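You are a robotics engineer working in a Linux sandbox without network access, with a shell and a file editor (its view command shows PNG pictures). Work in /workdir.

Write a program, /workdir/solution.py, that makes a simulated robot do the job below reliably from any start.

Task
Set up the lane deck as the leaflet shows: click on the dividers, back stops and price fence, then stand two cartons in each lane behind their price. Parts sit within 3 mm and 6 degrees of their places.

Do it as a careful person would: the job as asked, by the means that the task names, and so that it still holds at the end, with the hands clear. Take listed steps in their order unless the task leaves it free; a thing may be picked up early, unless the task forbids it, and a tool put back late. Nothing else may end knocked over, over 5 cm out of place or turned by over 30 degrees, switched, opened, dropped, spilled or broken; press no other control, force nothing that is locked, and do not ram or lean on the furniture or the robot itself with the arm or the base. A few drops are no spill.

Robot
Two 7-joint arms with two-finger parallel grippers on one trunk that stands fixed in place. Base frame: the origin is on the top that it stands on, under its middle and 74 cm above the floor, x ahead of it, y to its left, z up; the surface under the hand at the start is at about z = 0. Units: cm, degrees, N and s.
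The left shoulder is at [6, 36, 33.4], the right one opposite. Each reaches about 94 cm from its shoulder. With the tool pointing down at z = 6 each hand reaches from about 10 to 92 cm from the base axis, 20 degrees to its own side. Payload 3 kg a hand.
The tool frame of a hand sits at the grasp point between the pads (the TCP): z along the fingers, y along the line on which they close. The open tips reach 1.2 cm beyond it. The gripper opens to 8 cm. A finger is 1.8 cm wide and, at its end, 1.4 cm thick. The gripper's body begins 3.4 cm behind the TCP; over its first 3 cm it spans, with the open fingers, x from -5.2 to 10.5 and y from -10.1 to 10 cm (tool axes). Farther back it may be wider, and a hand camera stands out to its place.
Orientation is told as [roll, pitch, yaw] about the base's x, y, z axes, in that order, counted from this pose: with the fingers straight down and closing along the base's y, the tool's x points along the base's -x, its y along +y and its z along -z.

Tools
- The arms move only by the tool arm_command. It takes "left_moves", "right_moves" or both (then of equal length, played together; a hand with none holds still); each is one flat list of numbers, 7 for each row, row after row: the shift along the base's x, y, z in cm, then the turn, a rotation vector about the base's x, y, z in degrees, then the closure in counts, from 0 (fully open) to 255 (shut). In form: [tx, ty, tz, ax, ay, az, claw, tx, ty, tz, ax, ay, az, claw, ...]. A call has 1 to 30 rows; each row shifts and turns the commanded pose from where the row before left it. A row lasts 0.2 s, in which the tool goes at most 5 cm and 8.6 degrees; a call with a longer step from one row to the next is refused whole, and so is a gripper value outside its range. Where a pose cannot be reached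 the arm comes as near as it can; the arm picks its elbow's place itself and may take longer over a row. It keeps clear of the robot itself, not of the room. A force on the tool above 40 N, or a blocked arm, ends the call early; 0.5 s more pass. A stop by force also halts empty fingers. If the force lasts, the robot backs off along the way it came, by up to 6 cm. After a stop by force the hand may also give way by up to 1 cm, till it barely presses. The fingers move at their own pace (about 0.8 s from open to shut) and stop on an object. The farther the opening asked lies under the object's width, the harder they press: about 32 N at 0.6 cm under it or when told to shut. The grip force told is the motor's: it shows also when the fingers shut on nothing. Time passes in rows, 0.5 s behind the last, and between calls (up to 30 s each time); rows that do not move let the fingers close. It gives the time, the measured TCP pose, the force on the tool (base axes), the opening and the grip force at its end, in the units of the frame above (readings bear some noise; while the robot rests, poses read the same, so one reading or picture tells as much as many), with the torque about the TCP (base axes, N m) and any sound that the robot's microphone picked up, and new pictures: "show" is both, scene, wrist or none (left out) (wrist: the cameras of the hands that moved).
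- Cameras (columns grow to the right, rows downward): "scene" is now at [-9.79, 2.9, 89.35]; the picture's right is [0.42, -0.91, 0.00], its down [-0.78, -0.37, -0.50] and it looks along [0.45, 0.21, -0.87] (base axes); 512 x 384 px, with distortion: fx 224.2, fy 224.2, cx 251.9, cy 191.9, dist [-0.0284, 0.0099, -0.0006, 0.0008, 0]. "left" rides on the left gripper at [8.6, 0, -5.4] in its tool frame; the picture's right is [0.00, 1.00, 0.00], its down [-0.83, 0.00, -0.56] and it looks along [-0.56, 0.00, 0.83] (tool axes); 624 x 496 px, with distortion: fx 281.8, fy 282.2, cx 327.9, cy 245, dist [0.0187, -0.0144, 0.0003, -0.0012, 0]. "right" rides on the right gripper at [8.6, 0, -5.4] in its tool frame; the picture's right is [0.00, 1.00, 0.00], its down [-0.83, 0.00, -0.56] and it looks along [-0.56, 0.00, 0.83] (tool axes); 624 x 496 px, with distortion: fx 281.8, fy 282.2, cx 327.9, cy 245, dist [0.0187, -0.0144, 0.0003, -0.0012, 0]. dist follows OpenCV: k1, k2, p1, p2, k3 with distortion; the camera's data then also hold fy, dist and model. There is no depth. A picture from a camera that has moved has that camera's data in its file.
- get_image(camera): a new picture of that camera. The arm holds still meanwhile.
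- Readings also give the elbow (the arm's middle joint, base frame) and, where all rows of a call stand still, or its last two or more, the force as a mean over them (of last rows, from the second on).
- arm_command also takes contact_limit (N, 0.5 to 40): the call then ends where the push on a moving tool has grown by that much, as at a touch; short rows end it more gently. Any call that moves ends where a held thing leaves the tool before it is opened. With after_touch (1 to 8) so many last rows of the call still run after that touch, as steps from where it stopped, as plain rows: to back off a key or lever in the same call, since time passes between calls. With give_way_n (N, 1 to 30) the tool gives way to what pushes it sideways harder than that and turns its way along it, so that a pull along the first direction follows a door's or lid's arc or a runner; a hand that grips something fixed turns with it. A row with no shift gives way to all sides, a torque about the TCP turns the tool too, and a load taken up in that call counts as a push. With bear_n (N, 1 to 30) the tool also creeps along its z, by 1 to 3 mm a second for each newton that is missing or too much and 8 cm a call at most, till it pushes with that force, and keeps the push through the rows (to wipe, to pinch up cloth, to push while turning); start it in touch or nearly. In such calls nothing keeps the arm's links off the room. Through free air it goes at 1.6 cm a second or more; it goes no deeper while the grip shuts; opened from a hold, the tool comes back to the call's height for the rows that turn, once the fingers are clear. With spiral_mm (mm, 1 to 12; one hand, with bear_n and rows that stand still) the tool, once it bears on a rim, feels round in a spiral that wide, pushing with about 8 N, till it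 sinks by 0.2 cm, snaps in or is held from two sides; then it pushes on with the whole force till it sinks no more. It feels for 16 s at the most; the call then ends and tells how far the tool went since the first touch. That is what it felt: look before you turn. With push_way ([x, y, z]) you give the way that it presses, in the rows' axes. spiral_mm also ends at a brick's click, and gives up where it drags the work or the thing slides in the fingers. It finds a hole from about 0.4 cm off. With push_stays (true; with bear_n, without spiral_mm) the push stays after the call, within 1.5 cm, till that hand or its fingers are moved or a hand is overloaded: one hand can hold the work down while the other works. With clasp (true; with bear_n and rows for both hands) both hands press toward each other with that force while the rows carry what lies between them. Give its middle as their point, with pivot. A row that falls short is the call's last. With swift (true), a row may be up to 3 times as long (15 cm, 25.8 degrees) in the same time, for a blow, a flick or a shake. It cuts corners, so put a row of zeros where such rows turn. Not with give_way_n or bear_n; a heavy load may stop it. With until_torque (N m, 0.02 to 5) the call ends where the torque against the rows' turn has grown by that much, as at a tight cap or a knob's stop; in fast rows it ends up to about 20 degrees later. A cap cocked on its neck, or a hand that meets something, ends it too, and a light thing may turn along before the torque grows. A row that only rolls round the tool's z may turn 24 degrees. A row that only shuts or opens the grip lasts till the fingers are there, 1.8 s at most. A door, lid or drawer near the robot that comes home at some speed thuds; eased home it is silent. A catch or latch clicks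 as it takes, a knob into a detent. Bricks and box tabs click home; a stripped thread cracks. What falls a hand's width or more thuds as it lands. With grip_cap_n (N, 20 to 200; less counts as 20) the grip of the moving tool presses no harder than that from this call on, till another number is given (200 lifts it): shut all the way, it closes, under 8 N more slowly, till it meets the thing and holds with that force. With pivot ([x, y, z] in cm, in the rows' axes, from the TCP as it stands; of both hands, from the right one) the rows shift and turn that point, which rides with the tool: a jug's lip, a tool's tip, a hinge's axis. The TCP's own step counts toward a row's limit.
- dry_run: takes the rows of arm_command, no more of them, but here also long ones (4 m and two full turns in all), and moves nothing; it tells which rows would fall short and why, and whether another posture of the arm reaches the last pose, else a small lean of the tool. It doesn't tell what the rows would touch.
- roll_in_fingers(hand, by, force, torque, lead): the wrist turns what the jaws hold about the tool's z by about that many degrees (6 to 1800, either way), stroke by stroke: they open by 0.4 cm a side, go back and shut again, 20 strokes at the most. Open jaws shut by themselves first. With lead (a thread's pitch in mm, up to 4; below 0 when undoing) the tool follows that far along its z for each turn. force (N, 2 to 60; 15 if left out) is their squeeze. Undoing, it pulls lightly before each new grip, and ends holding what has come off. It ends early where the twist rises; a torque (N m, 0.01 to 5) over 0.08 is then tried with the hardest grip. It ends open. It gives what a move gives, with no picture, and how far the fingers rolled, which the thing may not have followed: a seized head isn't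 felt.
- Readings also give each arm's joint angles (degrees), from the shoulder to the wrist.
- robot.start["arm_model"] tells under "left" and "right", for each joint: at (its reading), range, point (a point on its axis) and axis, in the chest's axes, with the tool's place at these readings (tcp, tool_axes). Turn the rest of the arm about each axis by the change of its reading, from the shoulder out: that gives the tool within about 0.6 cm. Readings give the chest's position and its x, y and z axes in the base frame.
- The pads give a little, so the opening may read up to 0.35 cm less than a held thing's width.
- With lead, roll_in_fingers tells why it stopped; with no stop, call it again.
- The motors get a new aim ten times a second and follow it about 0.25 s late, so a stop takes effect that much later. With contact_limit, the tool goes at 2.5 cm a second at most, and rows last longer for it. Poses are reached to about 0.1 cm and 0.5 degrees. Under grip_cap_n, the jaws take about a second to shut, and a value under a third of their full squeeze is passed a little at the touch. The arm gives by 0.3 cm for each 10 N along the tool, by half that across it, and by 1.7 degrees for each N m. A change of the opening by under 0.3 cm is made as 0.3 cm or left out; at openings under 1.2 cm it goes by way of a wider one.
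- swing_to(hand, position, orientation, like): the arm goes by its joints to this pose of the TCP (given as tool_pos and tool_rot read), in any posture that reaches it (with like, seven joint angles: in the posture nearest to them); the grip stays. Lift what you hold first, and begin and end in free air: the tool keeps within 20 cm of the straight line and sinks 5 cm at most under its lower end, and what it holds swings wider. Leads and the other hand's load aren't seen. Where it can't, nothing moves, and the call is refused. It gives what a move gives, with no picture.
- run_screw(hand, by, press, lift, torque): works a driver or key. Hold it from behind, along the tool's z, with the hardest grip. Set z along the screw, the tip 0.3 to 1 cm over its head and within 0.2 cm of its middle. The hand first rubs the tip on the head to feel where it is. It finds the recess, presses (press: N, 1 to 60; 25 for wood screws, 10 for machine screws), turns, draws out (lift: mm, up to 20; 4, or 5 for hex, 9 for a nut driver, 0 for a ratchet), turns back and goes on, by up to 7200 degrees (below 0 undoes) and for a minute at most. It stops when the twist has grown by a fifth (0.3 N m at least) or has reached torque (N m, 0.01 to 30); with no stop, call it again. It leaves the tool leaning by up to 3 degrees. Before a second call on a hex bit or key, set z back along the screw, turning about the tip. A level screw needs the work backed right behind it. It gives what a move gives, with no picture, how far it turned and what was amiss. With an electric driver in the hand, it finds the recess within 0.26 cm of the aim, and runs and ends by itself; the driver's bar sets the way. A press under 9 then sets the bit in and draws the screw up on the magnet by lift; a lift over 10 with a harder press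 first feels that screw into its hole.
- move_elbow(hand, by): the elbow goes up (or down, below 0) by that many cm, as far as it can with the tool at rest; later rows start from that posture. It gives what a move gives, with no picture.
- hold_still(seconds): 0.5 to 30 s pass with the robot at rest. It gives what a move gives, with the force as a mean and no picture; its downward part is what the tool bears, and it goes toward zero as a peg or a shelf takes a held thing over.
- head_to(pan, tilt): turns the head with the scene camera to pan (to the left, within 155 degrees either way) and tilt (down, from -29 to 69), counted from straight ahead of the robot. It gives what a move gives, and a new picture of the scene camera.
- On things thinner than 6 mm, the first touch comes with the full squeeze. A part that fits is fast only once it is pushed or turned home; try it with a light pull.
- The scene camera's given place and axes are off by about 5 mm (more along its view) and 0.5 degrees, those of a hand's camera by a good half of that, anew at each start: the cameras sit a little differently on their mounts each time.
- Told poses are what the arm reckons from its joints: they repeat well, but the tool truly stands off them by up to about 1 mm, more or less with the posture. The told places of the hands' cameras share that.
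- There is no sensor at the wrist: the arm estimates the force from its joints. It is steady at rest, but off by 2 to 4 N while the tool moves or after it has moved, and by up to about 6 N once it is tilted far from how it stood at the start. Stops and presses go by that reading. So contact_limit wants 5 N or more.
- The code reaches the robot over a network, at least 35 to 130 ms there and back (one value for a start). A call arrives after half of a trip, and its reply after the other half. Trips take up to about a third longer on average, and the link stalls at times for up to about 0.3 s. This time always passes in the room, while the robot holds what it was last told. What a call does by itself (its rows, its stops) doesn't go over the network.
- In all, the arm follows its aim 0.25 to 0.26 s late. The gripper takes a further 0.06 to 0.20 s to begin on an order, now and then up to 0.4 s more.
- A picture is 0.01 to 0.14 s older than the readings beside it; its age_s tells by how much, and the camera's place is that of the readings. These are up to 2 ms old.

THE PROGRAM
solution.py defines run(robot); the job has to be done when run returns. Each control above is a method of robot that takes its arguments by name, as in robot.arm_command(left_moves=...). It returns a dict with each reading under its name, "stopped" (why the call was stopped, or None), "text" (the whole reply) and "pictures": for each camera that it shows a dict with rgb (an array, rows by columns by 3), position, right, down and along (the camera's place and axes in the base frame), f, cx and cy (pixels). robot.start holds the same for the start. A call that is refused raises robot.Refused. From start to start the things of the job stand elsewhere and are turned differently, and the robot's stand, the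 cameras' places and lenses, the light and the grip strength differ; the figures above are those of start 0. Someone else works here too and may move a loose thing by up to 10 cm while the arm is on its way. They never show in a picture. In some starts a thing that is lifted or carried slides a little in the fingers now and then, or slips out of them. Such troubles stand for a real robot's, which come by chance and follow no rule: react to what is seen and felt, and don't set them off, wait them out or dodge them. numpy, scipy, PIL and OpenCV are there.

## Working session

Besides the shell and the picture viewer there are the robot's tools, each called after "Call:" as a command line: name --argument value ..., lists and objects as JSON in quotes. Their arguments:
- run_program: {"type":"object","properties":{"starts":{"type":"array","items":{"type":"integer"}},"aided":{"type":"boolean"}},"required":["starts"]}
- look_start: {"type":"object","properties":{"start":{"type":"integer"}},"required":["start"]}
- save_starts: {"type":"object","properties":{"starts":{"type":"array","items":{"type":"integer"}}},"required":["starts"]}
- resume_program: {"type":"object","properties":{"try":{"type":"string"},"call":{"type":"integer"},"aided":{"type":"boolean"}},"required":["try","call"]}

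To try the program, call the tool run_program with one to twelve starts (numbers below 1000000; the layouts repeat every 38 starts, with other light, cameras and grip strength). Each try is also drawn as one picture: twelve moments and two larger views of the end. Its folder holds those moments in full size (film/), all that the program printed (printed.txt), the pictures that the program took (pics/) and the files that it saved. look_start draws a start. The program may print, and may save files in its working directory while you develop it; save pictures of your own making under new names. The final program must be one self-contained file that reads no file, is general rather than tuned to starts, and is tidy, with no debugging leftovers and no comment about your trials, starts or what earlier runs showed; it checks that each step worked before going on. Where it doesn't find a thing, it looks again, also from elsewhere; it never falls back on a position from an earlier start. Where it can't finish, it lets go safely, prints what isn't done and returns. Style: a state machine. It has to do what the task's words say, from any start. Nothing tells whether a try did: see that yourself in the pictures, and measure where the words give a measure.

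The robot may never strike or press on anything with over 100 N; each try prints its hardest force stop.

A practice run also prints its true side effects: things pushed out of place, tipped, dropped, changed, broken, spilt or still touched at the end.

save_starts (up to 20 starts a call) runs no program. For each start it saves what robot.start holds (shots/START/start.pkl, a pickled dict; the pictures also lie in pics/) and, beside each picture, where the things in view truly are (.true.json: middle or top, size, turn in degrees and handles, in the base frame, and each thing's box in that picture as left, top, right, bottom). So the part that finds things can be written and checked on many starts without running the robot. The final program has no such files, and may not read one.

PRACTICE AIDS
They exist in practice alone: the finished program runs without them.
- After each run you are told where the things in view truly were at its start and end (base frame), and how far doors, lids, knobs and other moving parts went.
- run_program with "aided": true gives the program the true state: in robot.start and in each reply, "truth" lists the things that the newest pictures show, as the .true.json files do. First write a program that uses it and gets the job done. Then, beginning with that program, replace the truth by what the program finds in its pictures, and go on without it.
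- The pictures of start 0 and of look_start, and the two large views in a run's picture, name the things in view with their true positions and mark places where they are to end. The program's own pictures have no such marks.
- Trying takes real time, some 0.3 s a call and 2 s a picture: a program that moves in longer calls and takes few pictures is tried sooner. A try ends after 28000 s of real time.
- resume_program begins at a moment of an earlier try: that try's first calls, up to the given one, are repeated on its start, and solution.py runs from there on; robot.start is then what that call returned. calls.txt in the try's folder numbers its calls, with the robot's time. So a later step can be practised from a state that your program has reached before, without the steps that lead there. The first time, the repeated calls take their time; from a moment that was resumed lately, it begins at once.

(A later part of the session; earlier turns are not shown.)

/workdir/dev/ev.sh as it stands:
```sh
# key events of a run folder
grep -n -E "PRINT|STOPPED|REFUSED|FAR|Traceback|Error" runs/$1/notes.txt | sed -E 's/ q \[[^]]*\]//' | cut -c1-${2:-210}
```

Call:
run_program --starts '[27,28,29,31,32,33]' --aided true

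```text
start 27: the program ran to its end; ended at 770 s after 497 calls; force stops 1, the hardest at 40 N; side effects: none; picture: runs/030_start27/film.png
truly, at the start (base frame, cm): rose soap carton middle [42.7, -1.2, 4.3], turned -145.0 degrees; rose soap carton middle [43.6, -11.1, 4.3], turned -111.0 degrees; air freshener carton middle [23.3, -3.0, 3.9], turned -96.0 degrees; air freshener carton middle [13.4, -13.6, 3.9], turned -55.0 degrees; flush block carton middle [56.6, -5.3, 3.5], turned -79.0 degrees; flush block carton middle [57.8, -14.5, 3.5], turned -78.0 degrees; moth ball carton middle [34.4, -3.3, 3.7], turned -89.0 degrees; moth ball carton middle [35.5, -16.7, 3.7], turned -101.0 degrees; lane divider middle [22.5, 63.0, 2.0], turned -84.0 degrees; lane divider middle [27.4, 56.8, 2.0], turned -77.0 degrees; lane divider middle [31.5, 52.1, 2.0], turned -88.0 degrees; lane divider middle [32.2, 46.4, 2.0], turned -89.0 degrees; lane divider middle [28.6, 42.3, 2.0], turned -82.0 degrees; back stop middle [42.8, 60.8, 2.8], turned -69.0 degrees; back stop middle [43.2, 48.3, 2.8], turned -78.0 degrees; back stop middle [60.7, 52.7, 2.8], turned -55.0 degrees
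truly, at the end (base frame, cm): rose soap carton middle [31.1, 32.6, 5.7], turned -90.0 degrees; rose soap carton middle [28.1, 32.5, 5.7], turned -90.0 degrees; air freshener carton middle [31.8, 24.9, 5.3], turned -90.0 degrees; air freshener carton middle [28.3, 24.8, 5.3], turned -90.0 degrees; flush block carton middle [32.5, 17.2, 4.9], turned -90.0 degrees; flush block carton middle [28.8, 17.2, 4.9], turned -90.0 degrees; moth ball carton middle [31.5, 9.4, 5.1], turned -90.0 degrees; moth ball carton middle [28.4, 9.4, 5.1], turned -90.0 degrees; lane divider middle [33.4, 13.3, 3.4], turned -90.0 degrees; lane divider middle [33.4, 21.0, 3.4], turned -90.0 degrees; lane divider middle [33.4, 5.6, 3.4], turned -90.0 degrees; lane divider middle [33.4, 28.7, 3.4], turned -90.0 degrees; lane divider middle [33.4, 36.4, 3.4], turned -90.0 degrees; back stop middle [35.1, 24.9, 4.2], turned -89.0 degrees; back stop middle [34.7, 9.5, 4.2], turned -90.0 degrees; back stop middle [34.3, 32.6, 4.2], turned -90.0 degrees
divider: it slipped from the fingers | the lane deck is set up cpu 131

start 28: the program ran to its end; ended at 837 s after 522 calls; force stops 0; side effects: none; picture: runs/030_start28/film.png
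truly, at the start (base frame, cm): rose soap carton middle [41.6, -20.5, 4.3], turned -67.0 degrees; rose soap carton middle [35.4, -32.8, 4.3], turned -99.0 degrees; air freshener carton middle [30.2, -17.2, 3.9], turned -91.0 degrees; air freshener carton middle [28.5, -25.5, 3.9], turned -63.0 degrees; flush block carton middle [55.3, -20.8, 3.5], turned -100.0 degrees; flush block carton middle [50.7, -29.7, 3.5], turned -104.0 degrees; moth ball carton middle [45.8, -11.2, 3.7], turned -70.0 degrees; moth ball carton middle [34.7, -25.3, 3.7], turned -83.0 degrees; lane divider middle [26.0, 48.6, 2.0], turned -93.0 degrees; lane divider middle [30.5, 42.6, 2.0], turned -111.0 degrees; lane divider middle [26.7, 36.7, 2.0], turned -92.0 degrees; lane divider middle [33.5, 31.8, 2.0], turned -89.0 degrees; lane divider middle [29.8, 27.8, 2.0], turned -87.0 degrees; back stop middle [43.6, 45.3, 1.3], turned 50.0 degrees; back stop middle [44.3, 33.0, 2.8], turned -103.0 degrees; back stop middle [52.6, 44.0, 2.8], turned -89.0 degrees
truly, at the end (base frame, cm): rose soap carton middle [31.3, 17.5, 5.7], turned -90.0 degrees; rose soap carton middle [28.2, 17.6, 5.7], turned -90.0 degrees; air freshener carton middle [31.8, 9.9, 5.3], turned -89.0 degrees; air freshener carton middle [28.3, 9.9, 5.3], turned 90.0 degrees; flush block carton middle [32.5, 2.1, 4.9], turned -90.0 degrees; flush block carton middle [28.6, 2.1, 4.9], turned -90.0 degrees; moth ball carton middle [31.5, -5.6, 5.1], turned -90.0 degrees; moth ball carton middle [28.2, -5.6, 5.1], turned -91.0 degrees; lane divider middle [33.4, 13.7, 3.4], turned -90.0 degrees; lane divider middle [33.4, -9.4, 3.4], turned -90.0 degrees; lane divider middle [33.4, 21.4, 3.4], turned -89.0 degrees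; lane divider middle [33.4, 6.0, 3.4], turned -90.0 degrees; lane divider middle [33.4, -1.7, 3.4], turned -90.0 degrees; back stop middle [34.3, 17.6, 4.2], turned -90.0 degrees; back stop middle [34.7, -5.6, 4.2], turned -90.0 degrees; back stop middle [35.9, 2.1, 4.2], turned -90.0 degrees
flush block carton: it is not where it was seen | the lane deck is set up cpu 158

start 29: the program ran to its end; ended at 807 s after 476 calls; force stops 0; side effects: none; picture: runs/030_start29/film.png
truly, at the start (base frame, cm): rose soap carton middle [43.2, -15.8, 4.3], turned -90.0 degrees; rose soap carton middle [40.2, -28.6, 4.3], turned -125.0 degrees; air freshener carton middle [25.1, -12.0, 3.9], turned -75.0 degrees; air freshener carton middle [15.3, -15.0, 3.9], turned -106.0 degrees; flush block carton middle [53.4, -15.1, 3.5], turned -76.0 degrees; flush block carton middle [52.2, -23.5, 3.5], turned -76.0 degrees; moth ball carton middle [35.7, -14.7, 3.7], turned -78.0 degrees; moth ball carton middle [32.4, -25.6, 3.7], turned -111.0 degrees; lane divider middle [21.8, 53.7, 2.0], turned -95.0 degrees; lane divider middle [31.4, 47.8, 2.0], turned -85.0 degrees; lane divider middle [33.0, 42.6, 2.0], turned -92.0 degrees; lane divider middle [27.1, 37.5, 2.0], turned -100.0 degrees; lane divider middle [31.8, 33.0, 2.0], turned -91.0 degrees; back stop middle [45.1, 48.2, 2.8], turned -115.0 degrees; back stop middle [43.8, 33.9, 2.8], turned -94.0 degrees; back stop middle [55.4, 48.7, 2.8], turned -68.0 degrees
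truly, at the end (base frame, cm): rose soap carton middle [31.3, 22.5, 5.7], turned -90.0 degrees; rose soap carton middle [28.1, 22.4, 5.7], turned -90.0 degrees; air freshener carton middle [31.9, 14.8, 5.3], turned -90.0 degrees; air freshener carton middle [28.4, 14.7, 5.3], turned -90.0 degrees; flush block carton middle [32.5, 7.1, 4.9], turned -90.0 degrees; flush block carton middle [28.7, 7.1, 4.9], turned -90.0 degrees; moth ball carton middle [31.6, -0.6, 5.1], turned -90.0 degrees; moth ball carton middle [28.3, -0.6, 5.1], turned -90.0 degrees; lane divider middle [33.4, 26.4, 3.4], turned -90.0 degrees; lane divider middle [33.4, 3.3, 3.4], turned -90.0 degrees; lane divider middle [33.4, -4.4, 3.4], turned 90.0 degrees; lane divider middle [33.4, 18.7, 3.4], turned -90.0 degrees; lane divider middle [33.4, 11.0, 3.4], turned -90.0 degrees; back stop middle [35.1, 14.9, 4.2], turned -90.0 degrees; back stop middle [34.7, -0.5, 4.2], turned -90.0 degrees; back stop middle [34.3, 22.6, 4.2], turned -90.0 degrees
back stop: it slipped from the fingers | moth ball carton: it slipped from the fingers | rose soap carton: it slipped from the fingers | the lane deck is set up cpu 173

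start 31: the program ran to its end; ended at 871 s after 513 calls; force stops 0; side effects: none; picture: runs/030_start31/film.png
truly, at the start (base frame, cm): rose soap carton middle [40.3, -19.1, 4.3], turned -100.0 degrees; rose soap carton middle [41.6, -26.7, 4.3], turned -75.0 degrees; air freshener carton middle [14.9, -7.6, 3.9], turned -68.0 degrees; air freshener carton middle [21.4, -30.5, 3.9], turned -55.0 degrees; flush block carton middle [47.1, -19.1, 3.5], turned -97.0 degrees; flush block carton middle [53.7, -27.1, 3.5], turned -116.0 degrees; moth ball carton middle [32.4, -20.2, 3.7], turned -107.0 degrees; moth ball carton middle [34.9, -31.8, 3.7], turned 56.0 degrees; lane divider middle [23.9, 45.6, 2.0], turned -92.0 degrees; lane divider middle [32.5, 41.4, 2.0], turned -97.0 degrees; lane divider middle [32.1, 36.6, 2.0], turned -85.0 degrees; lane divider middle [31.4, 32.2, 2.0], turned -86.0 degrees; lane divider middle [26.4, 27.9, 2.0], turned -95.0 degrees; back stop middle [44.0, 45.6, 2.8], turned -77.0 degrees; back stop middle [46.6, 24.1, 2.8], turned -78.0 degrees; back stop middle [51.0, 40.1, 2.8], turned -59.0 degrees
truly, at the end (base frame, cm): rose soap carton middle [31.3, 17.6, 5.7], turned -90.0 degrees; rose soap carton middle [28.2, 17.5, 5.7], turned -90.0 degrees; air freshener carton middle [31.9, 9.9, 5.3], turned -90.0 degrees; air freshener carton middle [28.4, 9.7, 5.3], turned -89.0 degrees; flush block carton middle [32.5, 2.1, 4.9], turned -90.0 degrees; flush block carton middle [28.6, 2.1, 4.9], turned -90.0 degrees; moth ball carton middle [31.5, -5.5, 5.1], turned -90.0 degrees; moth ball carton middle [28.3, -5.6, 5.1], turned 90.0 degrees; lane divider middle [33.4, 21.4, 3.4], turned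 90.0 degrees; lane divider middle [33.4, 6.0, 3.4], turned -90.0 degrees; lane divider middle [33.4, -1.7, 3.4], turned -90.0 degrees; lane divider middle [33.4, -9.4, 3.4], turned -90.0 degrees; lane divider middle [33.4, 13.7, 3.4], turned -90.0 degrees; back stop middle [34.3, 17.6, 4.2], turned -90.0 degrees; back stop middle [34.7, -5.5, 4.2], turned -90.0 degrees; back stop middle [35.1, 9.9, 4.2], turned -90.0 degrees
divider: it slipped from the fingers | divider: it slipped from the fingers | air freshener carton: its way is barred | the lane deck is set up cpu 182

start 32: the program ran to its end; ended at 894 s after 531 calls; force stops 4, the hardest at 49 N; side effects: none; picture: runs/030_start32/film.png
truly, at the start (base frame, cm): rose soap carton middle [42.2, -31.3, 4.3], turned -104.0 degrees; rose soap carton middle [42.1, -39.3, 4.3], turned -80.0 degrees; air freshener carton middle [19.7, -25.0, 3.9], turned -113.0 degrees; air freshener carton middle [25.9, -34.1, 3.9], turned -86.0 degrees; flush block carton middle [55.3, -28.3, 3.5], turned 4.0 degrees; flush block carton middle [49.9, -39.5, 3.5], turned 75.0 degrees; moth ball carton middle [32.0, -29.9, 3.7], turned -109.0 degrees; moth ball carton middle [34.7, -40.1, 3.7], turned -55.0 degrees; lane divider middle [37.0, 38.4, 2.0], turned -69.0 degrees; lane divider middle [31.8, 31.7, 2.0], turned -101.0 degrees; lane divider middle [33.1, 26.0, 2.0], turned -85.0 degrees; lane divider middle [31.8, 22.4, 2.0], turned -90.0 degrees; lane divider middle [42.8, 17.7, 2.0], turned -86.0 degrees; back stop middle [43.1, 31.6, 2.8], turned -80.0 degrees; back stop middle [45.3, 25.2, 2.8], turned -91.0 degrees; back stop middle [55.6, 29.7, 2.8], turned -81.0 degrees
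truly, at the end (base frame, cm): rose soap carton middle [31.3, 7.6, 5.7], turned -90.0 degrees; rose soap carton middle [28.2, 7.6, 5.7], turned -90.0 degrees; air freshener carton middle [32.0, -0.1, 5.3], turned -91.0 degrees; air freshener carton middle [28.3, -0.1, 5.3], turned 90.0 degrees; flush block carton middle [28.5, -7.8, 4.9], turned 90.0 degrees; flush block carton middle [32.6, -7.9, 4.9], turned 90.0 degrees; moth ball carton middle [28.2, -15.5, 5.1], turned -91.0 degrees; moth ball carton middle [31.6, -15.5, 5.1], turned -91.0 degrees; lane divider middle [33.4, 11.4, 3.4], turned -90.0 degrees; lane divider middle [33.4, -11.7, 3.4], turned -90.0 degrees; lane divider middle [33.4, 3.7, 3.4], turned -90.0 degrees; lane divider middle [33.4, -4.0, 3.4], turned -90.0 degrees; lane divider middle [33.4, -19.4, 3.4], turned -90.0 degrees; back stop middle [35.9, -7.8, 4.2], turned -90.0 degrees; back stop middle [34.7, -15.5, 4.2], turned -90.0 degrees; back stop middle [35.1, -0.1, 4.2], turned -90.0 degrees
rose soap carton: it slipped from the fingers | rose soap carton: its way is barred | rose soap carton: its way is barred | rose soap carton: its way is barred | the rose soap carton met something | rose soap carton: its way is barred | rose soap carton: it was put down where it hung | the lane deck is set up cpu 161

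start 33: the program ran to its end; ended at 747 s after 446 calls; force stops 0; side effects: none; picture: runs/030_start33/film.png
truly, at the start (base frame, cm): rose soap carton middle [46.2, -6.1, 4.3], turned -73.0 degrees; rose soap carton middle [39.7, -24.9, 4.3], turned -117.0 degrees; air freshener carton middle [19.5, -17.1, 3.9], turned -117.0 degrees; air freshener carton middle [25.9, -24.3, 3.9], turned -88.0 degrees; flush block carton middle [39.5, -16.8, 3.5], turned -92.0 degrees; flush block carton middle [50.5, -15.3, 3.5], turned -91.0 degrees; moth ball carton middle [33.8, -12.8, 3.7], turned -85.0 degrees; moth ball carton middle [32.1, -22.8, 3.7], turned -104.0 degrees; lane divider middle [24.3, 53.6, 2.0], turned -95.0 degrees; lane divider middle [32.8, 47.5, 2.0], turned -78.0 degrees; lane divider middle [26.5, 41.9, 2.0], turned -87.0 degrees; lane divider middle [26.1, 37.7, 2.0], turned -94.0 degrees; lane divider middle [27.8, 33.0, 2.0], turned -87.0 degrees; back stop middle [42.4, 44.9, 2.8], turned -75.0 degrees; back stop middle [43.9, 38.7, 2.8], turned -98.0 degrees; back stop middle [52.1, 46.7, 2.8], turned -71.0 degrees
truly, at the end (base frame, cm): rose soap carton middle [31.3, 22.5, 5.7], turned -90.0 degrees; rose soap carton middle [28.2, 22.6, 5.7], turned -90.0 degrees; air freshener carton middle [28.4, 14.9, 5.3], turned -90.0 degrees; air freshener carton middle [31.9, 14.9, 5.3], turned -90.0 degrees; flush block carton middle [28.7, 7.1, 4.9], turned -90.0 degrees; flush block carton middle [32.5, 7.2, 4.9], turned -90.0 degrees; moth ball carton middle [31.6, -0.6, 5.1], turned -90.0 degrees; moth ball carton middle [28.4, -0.5, 5.1], turned -90.0 degrees; lane divider middle [33.4, 11.0, 3.4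], turned -90.0 degrees; lane divider middle [33.4, -4.4, 3.4], turned -90.0 degrees; lane divider middle [33.4, 18.7, 3.4], turned -90.0 degrees; lane divider middle [33.4, 26.4, 3.4], turned -90.0 degrees; lane divider middle [33.4, 3.3, 3.4], turned -90.0 degrees; back stop middle [34.7, -0.5, 4.2], turned -90.0 degrees; price fence middle [25.8, 11.0, 3.1], turned -90.0 degrees; zero tile middle [29.0, -89.0, 3.7], turned -90.0 degrees
the lane deck is set up cpu 128
```

```bash
cd /workdir && ls && wc -l src/*.py && sh dev/ev.sh 030_start32 220 | head -120
```

```text
__pycache__
bak
build.sh
dev
mk.sh
pics
runs
shots
solution.py
src
start0
tmp
    94 src/a_geometry.py
   175 src/b_deck.py
    79 src/c_shapes.py
   553 src/c_sight.py
   279 src/d_arm.py
   450 src/e_plan.py
   520 src/f_job.py
  2150 total
311:  #206 arm_c left rows=3 t=340.9 [33.74, -0.1, 6.41] [2.8, -0.3, -90.4] F [2.6, -0.4, 1.9] w 0.34 e 61.1 HEARD snap STOPPED stopped in row 3 (left hand): it sank and bears again, or is held from two sides; the comman
322:    TRUTH approach back stop off(tool) [22.55 16.24  4.69] tilt 0 yaw -90.0 mine -87.8 FAR
332:    TRUTH aim back stop off(tool) [ 6.83 -0.84  4.29] tilt 0 yaw -90.0 mine -90.0 FAR
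388:  #248 arm_c left rows=3 t=403.2 [25.11, -2.22, 5.35] [-0.5, 1.2, -90.1] F [-1.6, -0.4, 6.0] w 0.24 e 61.29 STOPPED stopped in row 3 (left hand): it sank and bears again, or is held from two sides; the commanded pose
453:  #282 arm_c right rows=5 t=456.8 [32.45, -7.84, 7.1] [0.1, -0.1, 0.2] F [-0.5, -1.6, 0.5] w 5.47 e 62.42 STOPPED stopped in row 5 (right hand): the force on the tool changed by as much as was asked; the commanded po
484:  #299 arm_c right rows=5 t=483.8 [31.66, -15.45, 8.91] [-0.3, 14.9, -0.6] F [-1.2, 0.2, -0.1] w 5.47 e 64.79 STOPPED stopped in row 5 (right hand): the force on the tool changed by as much as was asked; the commande
511:  #313 arm_c right rows=5 t=506.0 [31.9, -0.03, 9.16] [0.3, 44.6, 89.2] F [-2.5, -1.2, 2.2] w 3.09 e 56.7 STOPPED stopped in row 5 (right hand): the force on the tool changed by as much as was asked; the commanded po
532:  #323 arm_c right rows=25 t=521.4 [40.4, -22.91, 18.13] [-0.5, -0.2, 78.2] F [-0.7, -0.5, -1.1] w 0.0 e 66.11 HEARD thud STOPPED stopped in row 10 (right hand): the held thing left the tool; the commanded pose is no
537:PRINT rose soap carton: it slipped from the fingers
576:    TRUTH approach rose soap carton off(tool) [-0.18 -0.1  -0.05] tilt 86 yaw -114.0 mine 4.2 FAR
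591:    TRUTH aim rose soap carton off(tool) [-0.43 -0.16  0.06] tilt 9 yaw 90.0 mine -89.9 FAR
605:  #369 arm_c right rows=9 t=609.7 [40.09, 19.88, 15.57] [1.3, -26.3, 180.0] F [-0.2, 1.5, -2.0] w 5.47 e 50.79 STOPPED stopped in row 7 (right hand): the force on the tool passed its limit at 40 N (the readings are f
608:PRINT rose soap carton: its way is barred
612:  #372 arm_c right rows=6 t=613.1 [38.56, 22.31, 15.36] [4.0, -27.9, 179.0] F [0.1, -2.8, 4.5] w 5.47 e 48.69 STOPPED stopped in row 5 (right hand): the force on the tool passed its limit at 49 N (the readings are fr
615:PRINT rose soap carton: its way is barred
619:  #375 arm_c right rows=18 t=620.0 [46.35, 15.17, 10.72] [2.4, -30.5, 60.0] F [-3.9, -0.1, -1.3] w 5.47 e 55.29 STOPPED stopped in row 18 (left hand): the force on the tool passed its limit at 46 N (the readings are 
622:PRINT rose soap carton: its way is barred
633:  #381 arm_c right rows=4 t=629.0 [36.69, 25.41, 9.41] [-0.4, -31.5, -176.8] F [-0.4, -1.3, -0.8] w 5.47 e 45.01 STOPPED stopped in row 3 (right hand): the force on the tool changed by as much as was asked (hand on t
636:PRINT the rose soap carton met something
640:  #384 arm_c right rows=19 t=635.5 [44.93, 15.86, 8.91] [0.6, -30.6, 64.6] F [-0.2, -1.3, -1.7] w 5.47 e 54.41 STOPPED stopped in row 18 (right hand): the force on the tool passed its limit at 40 N (the readings are 
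643:PRINT rose soap carton: its way is barred
646:  #386 arm_c right rows=16 t=640.2 [44.99, 15.85, 9.38] [1.2, -30.6, 64.5] F [1.9, -0.4, -2.8] w 5.47 e 54.6 STOPPED stopped in row 12 (right hand): the force on the tool changed by as much as was asked (hand on the 
650:PRINT rose soap carton: it was put down where it hung
706:  #424 arm_c left rows=5 t=704.5 [31.23, 7.61, 9.75] [-0.2, 0.1, 179.6] F [0.5, -0.5, 2.9] w 5.47 e 64.62 STOPPED stopped in row 5 (left hand): the force on the tool changed by as much as was asked; the commanded pos
761:  #451 arm_c right rows=6 t=755.4 [28.5, -7.72, 8.8] [0.1, -14.7, -179.9] F [-1.4, -0.6, 1.4] w 5.44 e 64.2 STOPPED stopped in row 6 (right hand): the force on the tool changed by as much as was asked; the commanded 
791:  #469 arm_c left rows=4 t=791.7 [28.19, -15.52, 8.88] [0.0, -15.0, 179.3] F [-1.7, -2.0, 1.8] w 5.47 e 55.92 STOPPED stopped in row 4 (left hand): the force on the tool changed by as much as was asked; the commanded
803:    TRUTH approach air freshener carton off(tool) [-0.23 -0.19 -0.15] tilt 0 yaw -86.0 mine -90.0 FAR
814:    TRUTH aim air freshener carton off(tool) [-0.32 -0.14 -0.29] tilt 5 yaw -90.0 mine -90.0 FAR
819:  #486 arm_c right rows=5 t=821.0 [27.23, -33.82, 7.11] [0.6, 45.3, 0.7] F [1.3, -1.0, 1.0] w 5.37 e 63.2 STOPPED stopped in row 5 (right hand): the force on the tool changed by as much as was asked; the commanded po
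829:    TRUTH approach air freshener carton off(tool) [-0.42 -0.13 -0.24] tilt 0 yaw -90.0 mine -90.2 FAR
845:  #500 arm_c right rows=5 t=845.0 [28.56, -0.1, 9.31] [0.2, 29.8, 179.8] F [-1.7, 0.0, 0.1] w 5.3 e 61.41 STOPPED stopped in row 5 (right hand): the force on the tool changed by as much as was asked; the commanded po
867:    TRUTH aim rose soap carton off(tool) [-0.06  0.02  0.74] tilt 0 yaw -90.0 mine -90.0 FAR
872:  #517 arm_c right rows=7 t=876.7 [28.22, 7.7, 10.45] [0.1, -0.1, -0.2] F [-0.7, 0.3, 0.3] w 5.44 e 61.67 STOPPED stopped in row 6 (right hand): the force on the tool changed by as much as was asked; the commanded po
906:PRINT the lane deck is set up
```

```bash
cd /workdir && cat src/f_job.py
```

```text
# ---------------------------------------------------------------------------------------- the job

CARRYING_PACE = 2.4
MOST_SETBACKS, MOST_MOVES, MOST_STATES = 20, 70, 700
WHOLE_TABLE = (-26, -52), (36, 48)


class Job:
    """The state machine: each state is a method that returns the next state, or None at the end."""

    def __init__(self, robot):
        self.robot, self.readings = robot, dict(robot.start)
        self.arms = [Arm(robot, name, self.readings) for name in ('left', 'right')]
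        self.arms[0].partner, self.arms[1].partner = self.arms[::-1]
        self.room = self.move = None
        self.steps, self.views = [], []
        self.amiss_at, self.inspected, self.doubted = None, [], []
        self.setbacks = self.moves_begun = self.dead_ends = 0

    def run(self):
        state = self.clear_view
        for _ in range(MOST_STATES):
            try:
                state = state()
            except self.robot.Refused as refusal:
                state = self.setback(f'a call was refused: {refusal}', self.recover if self.setbacks < MOST_SETBACKS + 5 else None)
            if state is None:
                break
        self.finish()

    # ---- helpers

    def open_places(self, step):
        return [place for place in step if not any(thing.place is place for thing in self.room.things)]

    def way_to(self, arm, goal, opening, then=()):
        """A way for the empty hand to the goal, from which the arm can go on along more poses, or None."""
        body = hand_boxes(max(opening, arm.opening))
        for margin in (2.9, 1.0):
            path = self.room.route(arm, arm.tool, goal, body, self.room.obstacles(), margin, arm.joints)
            if path and arm.can_follow(path + list(then)):
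                return path
        return None

    def travel(self, arm, goal, opening=FULL_OPENING):
        """Takes the empty hand to the goal."""
        path = self.way_to(arm, goal, opening)
        if path:
            arm.set_opening(opening)
        arrived = bool(path) and arm.follow(path)
        if arrived:
            arm.raise_elbow()
        return arrived

    def untwist(self, arm):
        if np.abs(arm.drift).max() > 65 and self.travel(arm, arm.ready):
            arm.untwist()

    def park(self, arm):
        if not arm.parked:
            self.untwist(arm)
            if self.travel(arm, arm.rest):
                arm.untwist()

    def make_ready(self, arm):
        self.park(arm.partner)
        self.untwist(arm)

    def look(self, arm, x, y, distance, pitch=20, yaw=0):
        """A view of a spot given in the deck's frame, or None."""
        self.make_ready(arm)
        for tool in self.room.sights(arm, moved(self.room.deck, (x, y, 1)), distance, pitch, yaw):
            if self.travel(arm, tool):
                return arm.picture(self.room.deck)
        return None

    def nearer_arm(self, x, y):
        spot = moved(self.room.deck, (x, y, 0))
        return min(self.arms, key=lambda arm: np.linalg.norm(spot - arm.chain.shoulder) + 25 * arm.parked)

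    def update(self, views, low, high):
        """Brings the things between low and high up to date with the views, and looks there for those missing."""
        room = self.room
        for thing in list(room.things):
            near, others = best_views(thing, views), room.others(thing)
            score, shown = agreement(thing, near, others)
            spot = moved(inverse(room.deck), thing.middle)[:2]
            if shown < 0.7 or (spot < low).any() or (spot > high).any():
                continue
            if thing.place and (stands_at(thing, thing.place.frame, near, others) if thing.kind in CARTONS else score > 0.2):
                continue
            seen, score = relocate(thing, near, others)
            if thing.place and thing.kind not in CARTONS and seen.is_at(thing.place.frame, 0.35, 5):
                continue
            if thing.place:
                self.setback(f'the {thing.place.name} is off its place', None)
            thing.frame, thing.place = seen.frame, None
            if score < 0.55:
                room.things.remove(thing)
        if self.missing():
            volume = Volume(views, room.deck, low, high, room.others())
            for kind, count in self.missing().items():
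                likely = [place.frame for step in self.steps for place in self.open_places(step) if place.kind is kind]
                room.things += Search(kind, volume, views, room.others()).find(count, likely)
        for place in self.open_places(self.current_step() or []):
            for thing in room.things:
                if thing.kind is place.kind and thing.kind in CARTONS and not thing.place and thing.is_at(place.frame, 0.25, 4):
                    thing.place = place

    def current_step(self):
        return next((step for step in self.steps if self.open_places(step)), None)

    def missing(self):
        counts = {kind: kind.count - sum(thing.kind is kind for thing in self.room.things) for kind in KINDS}
        return {kind: count for kind, count in counts.items() if count}

    def setback(self, text, state):
        print(text)
        self.setbacks += 1
        return state

    # ---- states: finding things

    def clear_view(self):
        for arm in self.arms:
            high = raised(arm.tool, max(0, 40 - arm.tool[2, 3]))
            arm.follow(line(arm.tool, high) + arm.chain.sweep(high, arm.rest, arm.joints, arm.chain.solve([arm.rest])[0][0]))
            arm.untwist()
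        return self.locate_deck

    def locate_deck(self):
        pan, tilt = self.robot.start['head pan, tilt']
        for turn, dip in ((0, 0), (15, -8), (-15, -8), (35, 0), (-35, 0)):
            deck = find_deck(View(self.robot.head_to(pan=pan + turn, tilt=tilt + dip)['pictures']['scene']))
            if deck is not None:
                self.room = Room(self.arms, deck)
                return self.calibrate_cameras
        return self.setback('the deck was not found', None)

    def calibrate_cameras(self):
        """Looks at the studs from several sides with each hand, and on the way at that hand's side of the table."""
        studs, self.views = [], []
        for arm in self.arms[::-1]:
            arm.mount, arm.table = np.eye(4), None
            close = [self.look(arm, -1, y, distance + 3 * self.setbacks, pitch, yaw)
                     for y, distance, pitch, yaw in ((0, 34, 25, 0), (6, 27, 15, -60), (-6, 27, 15, 60), (0, 25, 5, 0))]
            studs.insert(0, list(filter(None, close)))
            self.views.insert(0, studs[0] + self.survey(arm))
        result = calibrate(studs, self.room.deck)
        if result is None:
            return self.setback('the studs were not made out', self.locate_deck if self.setbacks < 2 else None)
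        self.room.deck, mounts = result
        self.steps = leaflet_steps(self.room.deck)
        for arm, mount, views in zip(self.arms, mounts, self.views):
            for view in views:
                view.frame = view.told @ mount
            arm.mount, arm.table = mount, table_colour(views, self.room.deck)
            for view in views:
                classify(view, arm.table, self.room.deck)
        self.views = sum(self.views, [])
        return self.take_stock

    def survey(self, arm):
        spots = [(10, 0, 10), (14, 18, 10), (14, 40, 15), (-5, 46, 30), (-8, 30, 35), (-5, 16, 30)]
        return list(filter(None, [self.look(arm, x, y * arm.side, 38, pitch) for x, y, pitch in spots]))

    def take_stock(self):
        room = self.room
        leaflet = find_leaflet(self.views, room.deck)
        room.fixtures.append(Thing(LEAFLET, leaflet) if leaflet is not None else Thing(LEAFLET, room.deck @ shift(20)))
        self.update(self.views, *WHOLE_TABLE)
        room.clutter, self.views = find_clutter(self.views, room.deck, room.others()), []
        return self.search_table if self.missing() else self.choose

    def search_near(self):
        """Looks from all sides at the spot at which something went amiss; what was seen only faintly is sought anew."""
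        x, y, _ = moved(inverse(self.room.deck), self.amiss_at)
        arm = self.nearer_arm(x, y)
        views = list(filter(None, [self.look(arm, min(x, 20), y, distance, pitch, yaw * arm.side) for distance, pitch, yaw in
                                   ((34, 30, 0), (28, -5, 90), (28, -5, 10), (28, -5, -70), (28, -5, -150))]))
        self.room.things = [thing for thing in self.room.things if thing.sure]
        self.update(views, np.maximum((x - 20, y - 20), WHOLE_TABLE[0]), np.minimum((x + 20, y + 20), WHOLE_TABLE[1]))
        self.room.unseen, self.amiss_at = [], None
        return self.search_table if self.missing() else self.choose

    def search_table(self):
        self.update([view for arm in self.arms for view in self.survey(arm)], *WHOLE_TABLE)
        for kind, count in self.missing().items():
            self.setback(f'{count} {kind.name} not found', None)
        return self.choose

    def lose(self, text, thing):
        self.amiss_at = thing.middle
        self.room.things.remove(thing)
        self.room.unseen = [shift(*thing.middle[:2]) @ box(-12, 12, -12, 12, 0, 10)]
        return self.setback(f'{thing.kind.name}: {text}', self.search_near)

    def inspect(self):
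        """Looks at the deck to see that all that was put there sits at its place."""
        arm = self.nearer_arm(0, 0)
        views = list(filter(None, [self.look(arm, -2, y, 30, pitch) for y, pitch in ((9, 25), (0, 5), (-9, 25))]))
        self.update(views, (-25, -32), (22, 32))
        self.inspected = [thing for thing in self.room.things if thing.place]
        return self.search_table if self.missing() else self.choose

    # ---- states: moving a part

    def choose(self):
        """Picks the next move; what has been set is inspected before each new step and at the end."""
        self.note_doubts()
        self.move, step = None, self.current_step()
        unchecked = any(thing.place and thing not in self.inspected for thing in self.room.things)
        if self.setbacks >= MOST_SETBACKS or self.moves_begun >= MOST_MOVES:
            return None
        if self.amiss_at is not None:
            return self.search_near
        if self.doubted:
            return self.inspect if unchecked else self.secure
        if step is None or unchecked and step == self.open_places(step):
            return self.inspect if unchecked else None
        place = self.open_places(step)[0]
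        self.move = next(filter(self.feasible, self.room.options(place, self.can_end)), None)
        self.moves_begun += 1
        return self.approach if self.move else self.dead_end

    def dead_end(self):
        """Looks round again when no move helps; a carton that is all but at its place is left there."""
        place = self.open_places(self.current_step())[0]
        for thing in self.room.things:
            if thing.kind is place.kind and thing.kind in CARTONS and not thing.place and thing.is_at(place.frame, 0.6, 8):
                thing.place, place.frame = place, thing.frame
                return self.setback(f'the {place.name} may stand a little off, and there is no room to grip it', self.choose)
        self.dead_ends += 1
        return self.setback(f'no way to set the {place.name}', self.search_table if self.dead_ends < 4 else None)

    def note_doubts(self):
        """Doubts the clicked parts near which a hand moved while something was heard to pop off."""
        pops = [part for arm in self.arms for part in arm.pops]
        self.doubted = [thing for thing in self.room.things if thing.place and thing.kind not in CARTONS
                        and (thing in self.doubted or pops and clearance([thing.boxes], pops, far=6)[0] < 6)]
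        self.inspected = [thing for thing in self.inspected if not (pops and thing in self.doubted)]
        for arm in self.arms:
            arm.pops = []

    def secure(self):
        """Presses a part that may have come loose down again, with shut fingers on its top edge."""
        thing = self.doubted.pop()
        for move in self.room.pressings(thing):
            self.make_ready(move.arm)
            if self.travel(move.arm, move.grip.backed(move.grasp), 0) and self.close_in(move):
                move.arm.press()
                self.let_go(move)
                return self.setback(f'the {thing.place.name} was pressed again', self.choose)
        return self.setback(f'the {thing.place.name} may be loose', self.choose)

    def can_end(self, move):
        self.make_ready(move.arm)
        return bool(self.way_to(move.arm, self.room.hover(move), move.grip.after, [move.goal @ move.hold] * 3))

    def feasible(self, move):
        arm, room = move.arm, self.room
        onward = [move.end] if isinstance(move, Push) else \
            room.route(arm, move.grasp, room.hover(move), move.body, room.obstacles(move.thing), 1.0)
        if not onward:
            return False
        self.make_ready(arm)
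        ending = onward[-1] if isinstance(move, Push) else move.goal @ move.hold
        return bool(self.way_to(arm, move.grip.backed(move.grasp), move.grip.before, [move.grasp] * 3 + onward + [ending] * 3))

    def approach(self):
        """Looks at the part from close by, and brings the fingers beside it."""
        move, room = self.move, self.room
        arm, thing = move.arm, move.thing
        views = []
        if thing.kind is FENCE:
            views = list(filter(None, [self.look(arm, *moved(inverse(room.deck), thing.middle)[:2], 26, 15)]))
        beside = move.grip.backed(move.grasp), move.grip.before
        if not (self.travel(arm, *beside) or self.travel(arm, arm.ready) and self.travel(arm, *beside)):
            return self.failed_grasp('the hand did not get there')
        views.append(arm.picture(room.deck))
        seen, score = relocate(thing, views, room.others(thing))
        if score < 0.45 or not seen.is_at(thing.frame, 0.8, 8):
            return self.lose('it is not where it was seen', thing)
        thing.frame, thing.sure = seen.frame, True
        for other in room.things:
            if not other.place and np.linalg.norm(other.middle - thing.middle) < 18:
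                score, shown = agreement(other, views[-1:], room.others(other))
                if score < 0 and shown > 0.6:
                    return self.lose('it is not where it was seen', other)
        if not self.close_in(move):
            return self.failed_grasp('the fingers met something')
        return self.push if isinstance(move, Push) else self.grip

    @staticmethod
    def close_in(move):
        """Takes the fingers the last of the way to the part; if they meet something, they go back."""
        arm = move.arm
        arrived = arm.go(move.grip.backed(move.grasp, 3), 1.0, contact_limit=8) and arm.go(move.grasp, 0.5, contact_limit=8)
        if not arrived and apart(arm.tool, move.grasp)[0] > 0.3:
            arm.go(move.grip.backed(arm.aim), 1.5)
            return False
        return True

    def failed_grasp(self, text):
        self.room.failed_grasps.append((self.move.arm, self.move.grasp))
        return self.lose(text, self.move.thing)

    def push(self):
        move = self.move
        move.arm.go(move.end, 0.5, contact_limit=8)
        move.arm.go(line(move.arm.aim, move.grasp, 0.5)[0])
        move.arm.go(raised(move.arm.aim, APPROACH), 1.5)
        self.room.failed_grasps.append((move.arm, move.grasp))
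        move.thing.frame = move.goal
        return self.lose('it had to be pushed into the open', move.thing)

    def grip(self):
        move = self.move
        move.arm.move_fingers(0)
        if self.holds(move):
            move.thing.place, move.tool_at_lift = None, move.arm.tool
            move.hold = inverse(move.thing.frame) @ move.arm.tool
            return self.carry
        self.let_go(move)
        return self.failed_grasp('the grip missed it')

    @staticmethod
    def holds(move):
        return abs(move.arm.opening - move.grip.width + 0.05) < 0.2 + 0.03 * move.grip.width

    @staticmethod
    def let_go(move):
        move.arm.last_sound = None
        move.arm.move_fingers(move.grip.after)
        move.arm.go(move.grip.backed(move.arm.aim), 1.5)

    def dropped(self):
        move = self.move
        back = move.thing.frame[:3, 3] - move.held[:3, 3]
        move.thing.frame = shift(*unit(back) * min(5, np.linalg.norm(back))) @ move.held
        self.let_go(move)
        return self.lose('it slipped from the fingers', move.thing)

    def way_on(self, move):
        """The way for the loaded hand to just over the move's goal, or None."""
        arm, room = move.arm, self.room
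        return room.route(arm, arm.tool, room.hover(move), move.body, room.obstacles(move.thing), 1.0, arm.joints, CARRYING_PACE)

    def carry(self):
        move, arm = self.move, self.move.arm
        path = self.way_on(move)
        arrived = path is not None and arm.follow(path)
        if not self.holds(move):
            return self.dropped
        if not arrived:
            arm.go(raised(arm.aim, 3), 1.0, contact_limit=8)
            return self.setback(f'{move.thing.kind.name}: its way is barred', self.reroute)
        arm.raise_elbow()
        return self.aim

    def aim(self):
        """Sees in one picture how the part sits in the fingers and where its place is."""
        move, room = self.move, self.room
        arm, others, unseen = move.arm, room.others(move.thing), move.goal @ move.hold
        view = arm.picture(room.deck)
        seen = in_hand(Thing(move.thing.kind, move.held), [view], others, arm.tool, move.tool_at_lift)
        move.hold = inverse(seen.frame) @ arm.tool if seen else move.hold
        move.target = move.goal @ move.hold
        if isinstance(move, Handover):
            self.views = [view]
            return self.take_over
        if move.place and seen:
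            fixed = [other for other in others if other.kind is DECK or other.place and other.kind not in CARTONS]
            move.target = deck_offset(view, fixed, [seen, *(other for other in others if other not in fixed)]) @ move.target
        if move.thing.kind in CARTONS:
            # A carton's edges are soft, so a small miss is as likely to lie in the picture as in the grip.
            miss = (unseen - move.target)[:2, 3]
            move.target = shift(*0.4 * miss * (np.abs(miss) < 0.42)) @ move.target
        if apart(arm.tool, move.target)[1] > 3 and not room.fits(move):
            return self.setback(f'{move.thing.kind.name}: it has swung in the fingers', self.reroute)
        return self.click if move.place and move.thing.kind not in CARTONS else self.stand

    def take_over(self):
        """The other hand grips the part by its top; then the first one lets go and leaves."""
        given = self.move
        given.arm.waiting = True
        taken = self.reach_for(given)
        if taken and self.close_in(taken):
            taken.arm.move_fingers(0)
            self.let_go(given if self.holds(taken) else taken)
        self.move = taken if taken and given.arm.claw < 255 else given
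        self.move.arm.waiting, self.move.arm.partner.waiting = True, False
        self.park(self.move.arm.partner)
        self.move.arm.waiting = False
        if not self.holds(self.move):
            return self.dropped
        if self.move is given:
            self.room.failed_grasps += [(taken.arm, taken.grasp)] if taken else []
            return self.setback(f'{given.thing.kind.name}: the other hand did not get it', self.reroute)
        taken.hold, taken.tool_at_lift = inverse(given.thing.frame) @ taken.arm.tool, taken.arm.tool
        return self.reroute

    def reach_for(self, given):
        """Brings the free hand before the part in the other one; gives its move, or None."""
        room, giver, arm, thing = self.room, given.arm, given.arm.partner, given.thing
        for _ in range(3):
            thing.frame = expected = given.held
            move = next((move for move in room.receptions(given)
                         if self.way_to(arm, move.grip.backed(move.grasp), move.grip.before, [move.grasp] * 3)), None)
            if move is None or not self.travel(arm, move.grip.backed(move.grasp), move.grip.before):
                break
            views, others = self.views + [arm.picture(room.deck)], room.others(thing) + [giver.hand_as_thing()]
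            thing.frame = (in_hand(thing, views, others, giver.tool, given.tool_at_lift) or thing).frame
            given.hold = inverse(thing.frame) @ giver.tool
            if thing.is_at(expected, 0.6, 6):
                return move
        return None

    def click(self):
        move, arm = self.move, self.move.arm
        arm.last_sound = None

        def height():
            return arm.tool[2, 3] - move.target[2, 3]

        if arm.go(raised(move.target, STUD_HEIGHT + 0.3), 0.5, contact_limit=8):
            arm.send(line(arm.aim, raised(move.target, 0.3), 0.2))
        if arm.last_sound != 'snap' and height() < 0.48:
            arm.press()
        elif arm.last_sound != 'snap' and height() < 1.8:
            arm.feel_round()
        if arm.last_sound != 'snap' and height() < 0.6 and self.holds(move):
            self.press_anew(move)
        if arm.last_sound == 'snap':
            return self.release
        if not self.holds(move):
            return self.dropped
        arm.go(self.room.hover(move), 0.5)
        move.tries += 1
        self.amiss_at = move.goal[:3, 3] if move.tries > 1 else None
        return self.setback(f'the {move.place.name} did not click', self.aim if move.tries < 2 else self.reroute)

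    def press_anew(self, move):
        """Lets the part settle on its studs, and presses it with a new grip."""
        arm = move.arm
        arm.move_fingers(move.grip.after)
        move.hold = move.grip.tool
        arm.go(raised(move.goal @ move.hold, 0.3), 0.3, contact_limit=8)
        arm.move_fingers(0)
        if self.holds(move) and arm.last_sound != 'snap':
            arm.press()

    def stand(self):
        """Lowers the part till it touches; if it lands on an edge in its lane, it is tried a little beside."""
        move, arm = self.move, self.move.arm
        height = arm.tool[2, 3] - move.target[2, 3]
        for ahead in (0, 0.15, -0.15) if move.place else (0,):
            target = shift(*ahead * self.room.deck[:3, 0]) @ move.target
            if arm.go(raised(target, height), 0.5, contact_limit=7) and arm.go(raised(target, 1.2), 0.5, contact_limit=7):
                arm.go(raised(target, min(0, (move.goal @ move.grip.tool - target)[2, 3]) - 0.08), 0.3, contact_limit=7)
            if not self.holds(move):
                return self.dropped
            if arm.tool[2, 3] - target[2, 3] < (0.6 if move.place else 2.0):
                return self.release
            arm.go(raised(target, height), 1.0)
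        self.amiss_at = move.goal[:3, 3]
        return self.setback(f'the {move.thing.kind.name} met something', self.reroute)

    def reroute(self):
        """Finds another end for the move of the part in the hand."""
        move = self.move
        if not self.holds(move):
            return self.dropped
        move.thing.frame = move.held
        for other in self.room.onward(move) if move.tries < 5 else ():
            path = self.way_on(other)
            if path and move.arm.can_follow(path + [other.goal @ other.hold] * 3):
                other.tries, other.tool_at_lift = move.tries + 1, move.tool_at_lift
                self.move = other
                return self.carry
        return self.put_down

    def put_down(self):
        """Lowers the part in the hand onto whatever is below it."""
        move, arm, obstacles = self.move, self.move.arm, self.room.obstacles(self.move.thing)
        move.thing.frame = move.held
        path = line(arm.tool, raised(arm.tool, -move.thing.lowest), 0.3)
        clear = itertools.takewhile(lambda tool: clearance([tool @ move.grip.hand_after], obstacles)[0] > 0.4, path)
        arm.follow(list(clear), contact_limit=7)
        self.let_go(move)
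        return self.lose('it was put down where it hung', move.thing)

    def release(self):
        move = self.move
        move.thing.frame, move.thing.place = move.goal, move.place
        self.room.used_spots.append(move.goal[:3, 3])
        self.inspected = [thing for thing in self.inspected if thing is not move.thing]
        self.let_go(move)
        return self.choose if move.thing.upright else self.lose('it was laid down', move.thing)

    def recover(self):
        """Starts afresh after a refused call, with the hands empty."""
        for arm in self.arms:
            arm.aim, arm.waiting = arm.tool, False
        if self.move and self.move.thing in self.room.things and self.holds(self.move):
            return self.put_down
        return self.search_table if self.steps else self.locate_deck

    def finish(self):
        if self.room:
            for arm in self.arms:
                self.park(arm)
        left = [place.name for step in self.steps for place in self.open_places(step)]
        print('not done: ' + ', '.join(left) if left else 'the lane deck is set up' if self.steps else 'nothing is done')


def run(robot):
    Job(robot).run()
```

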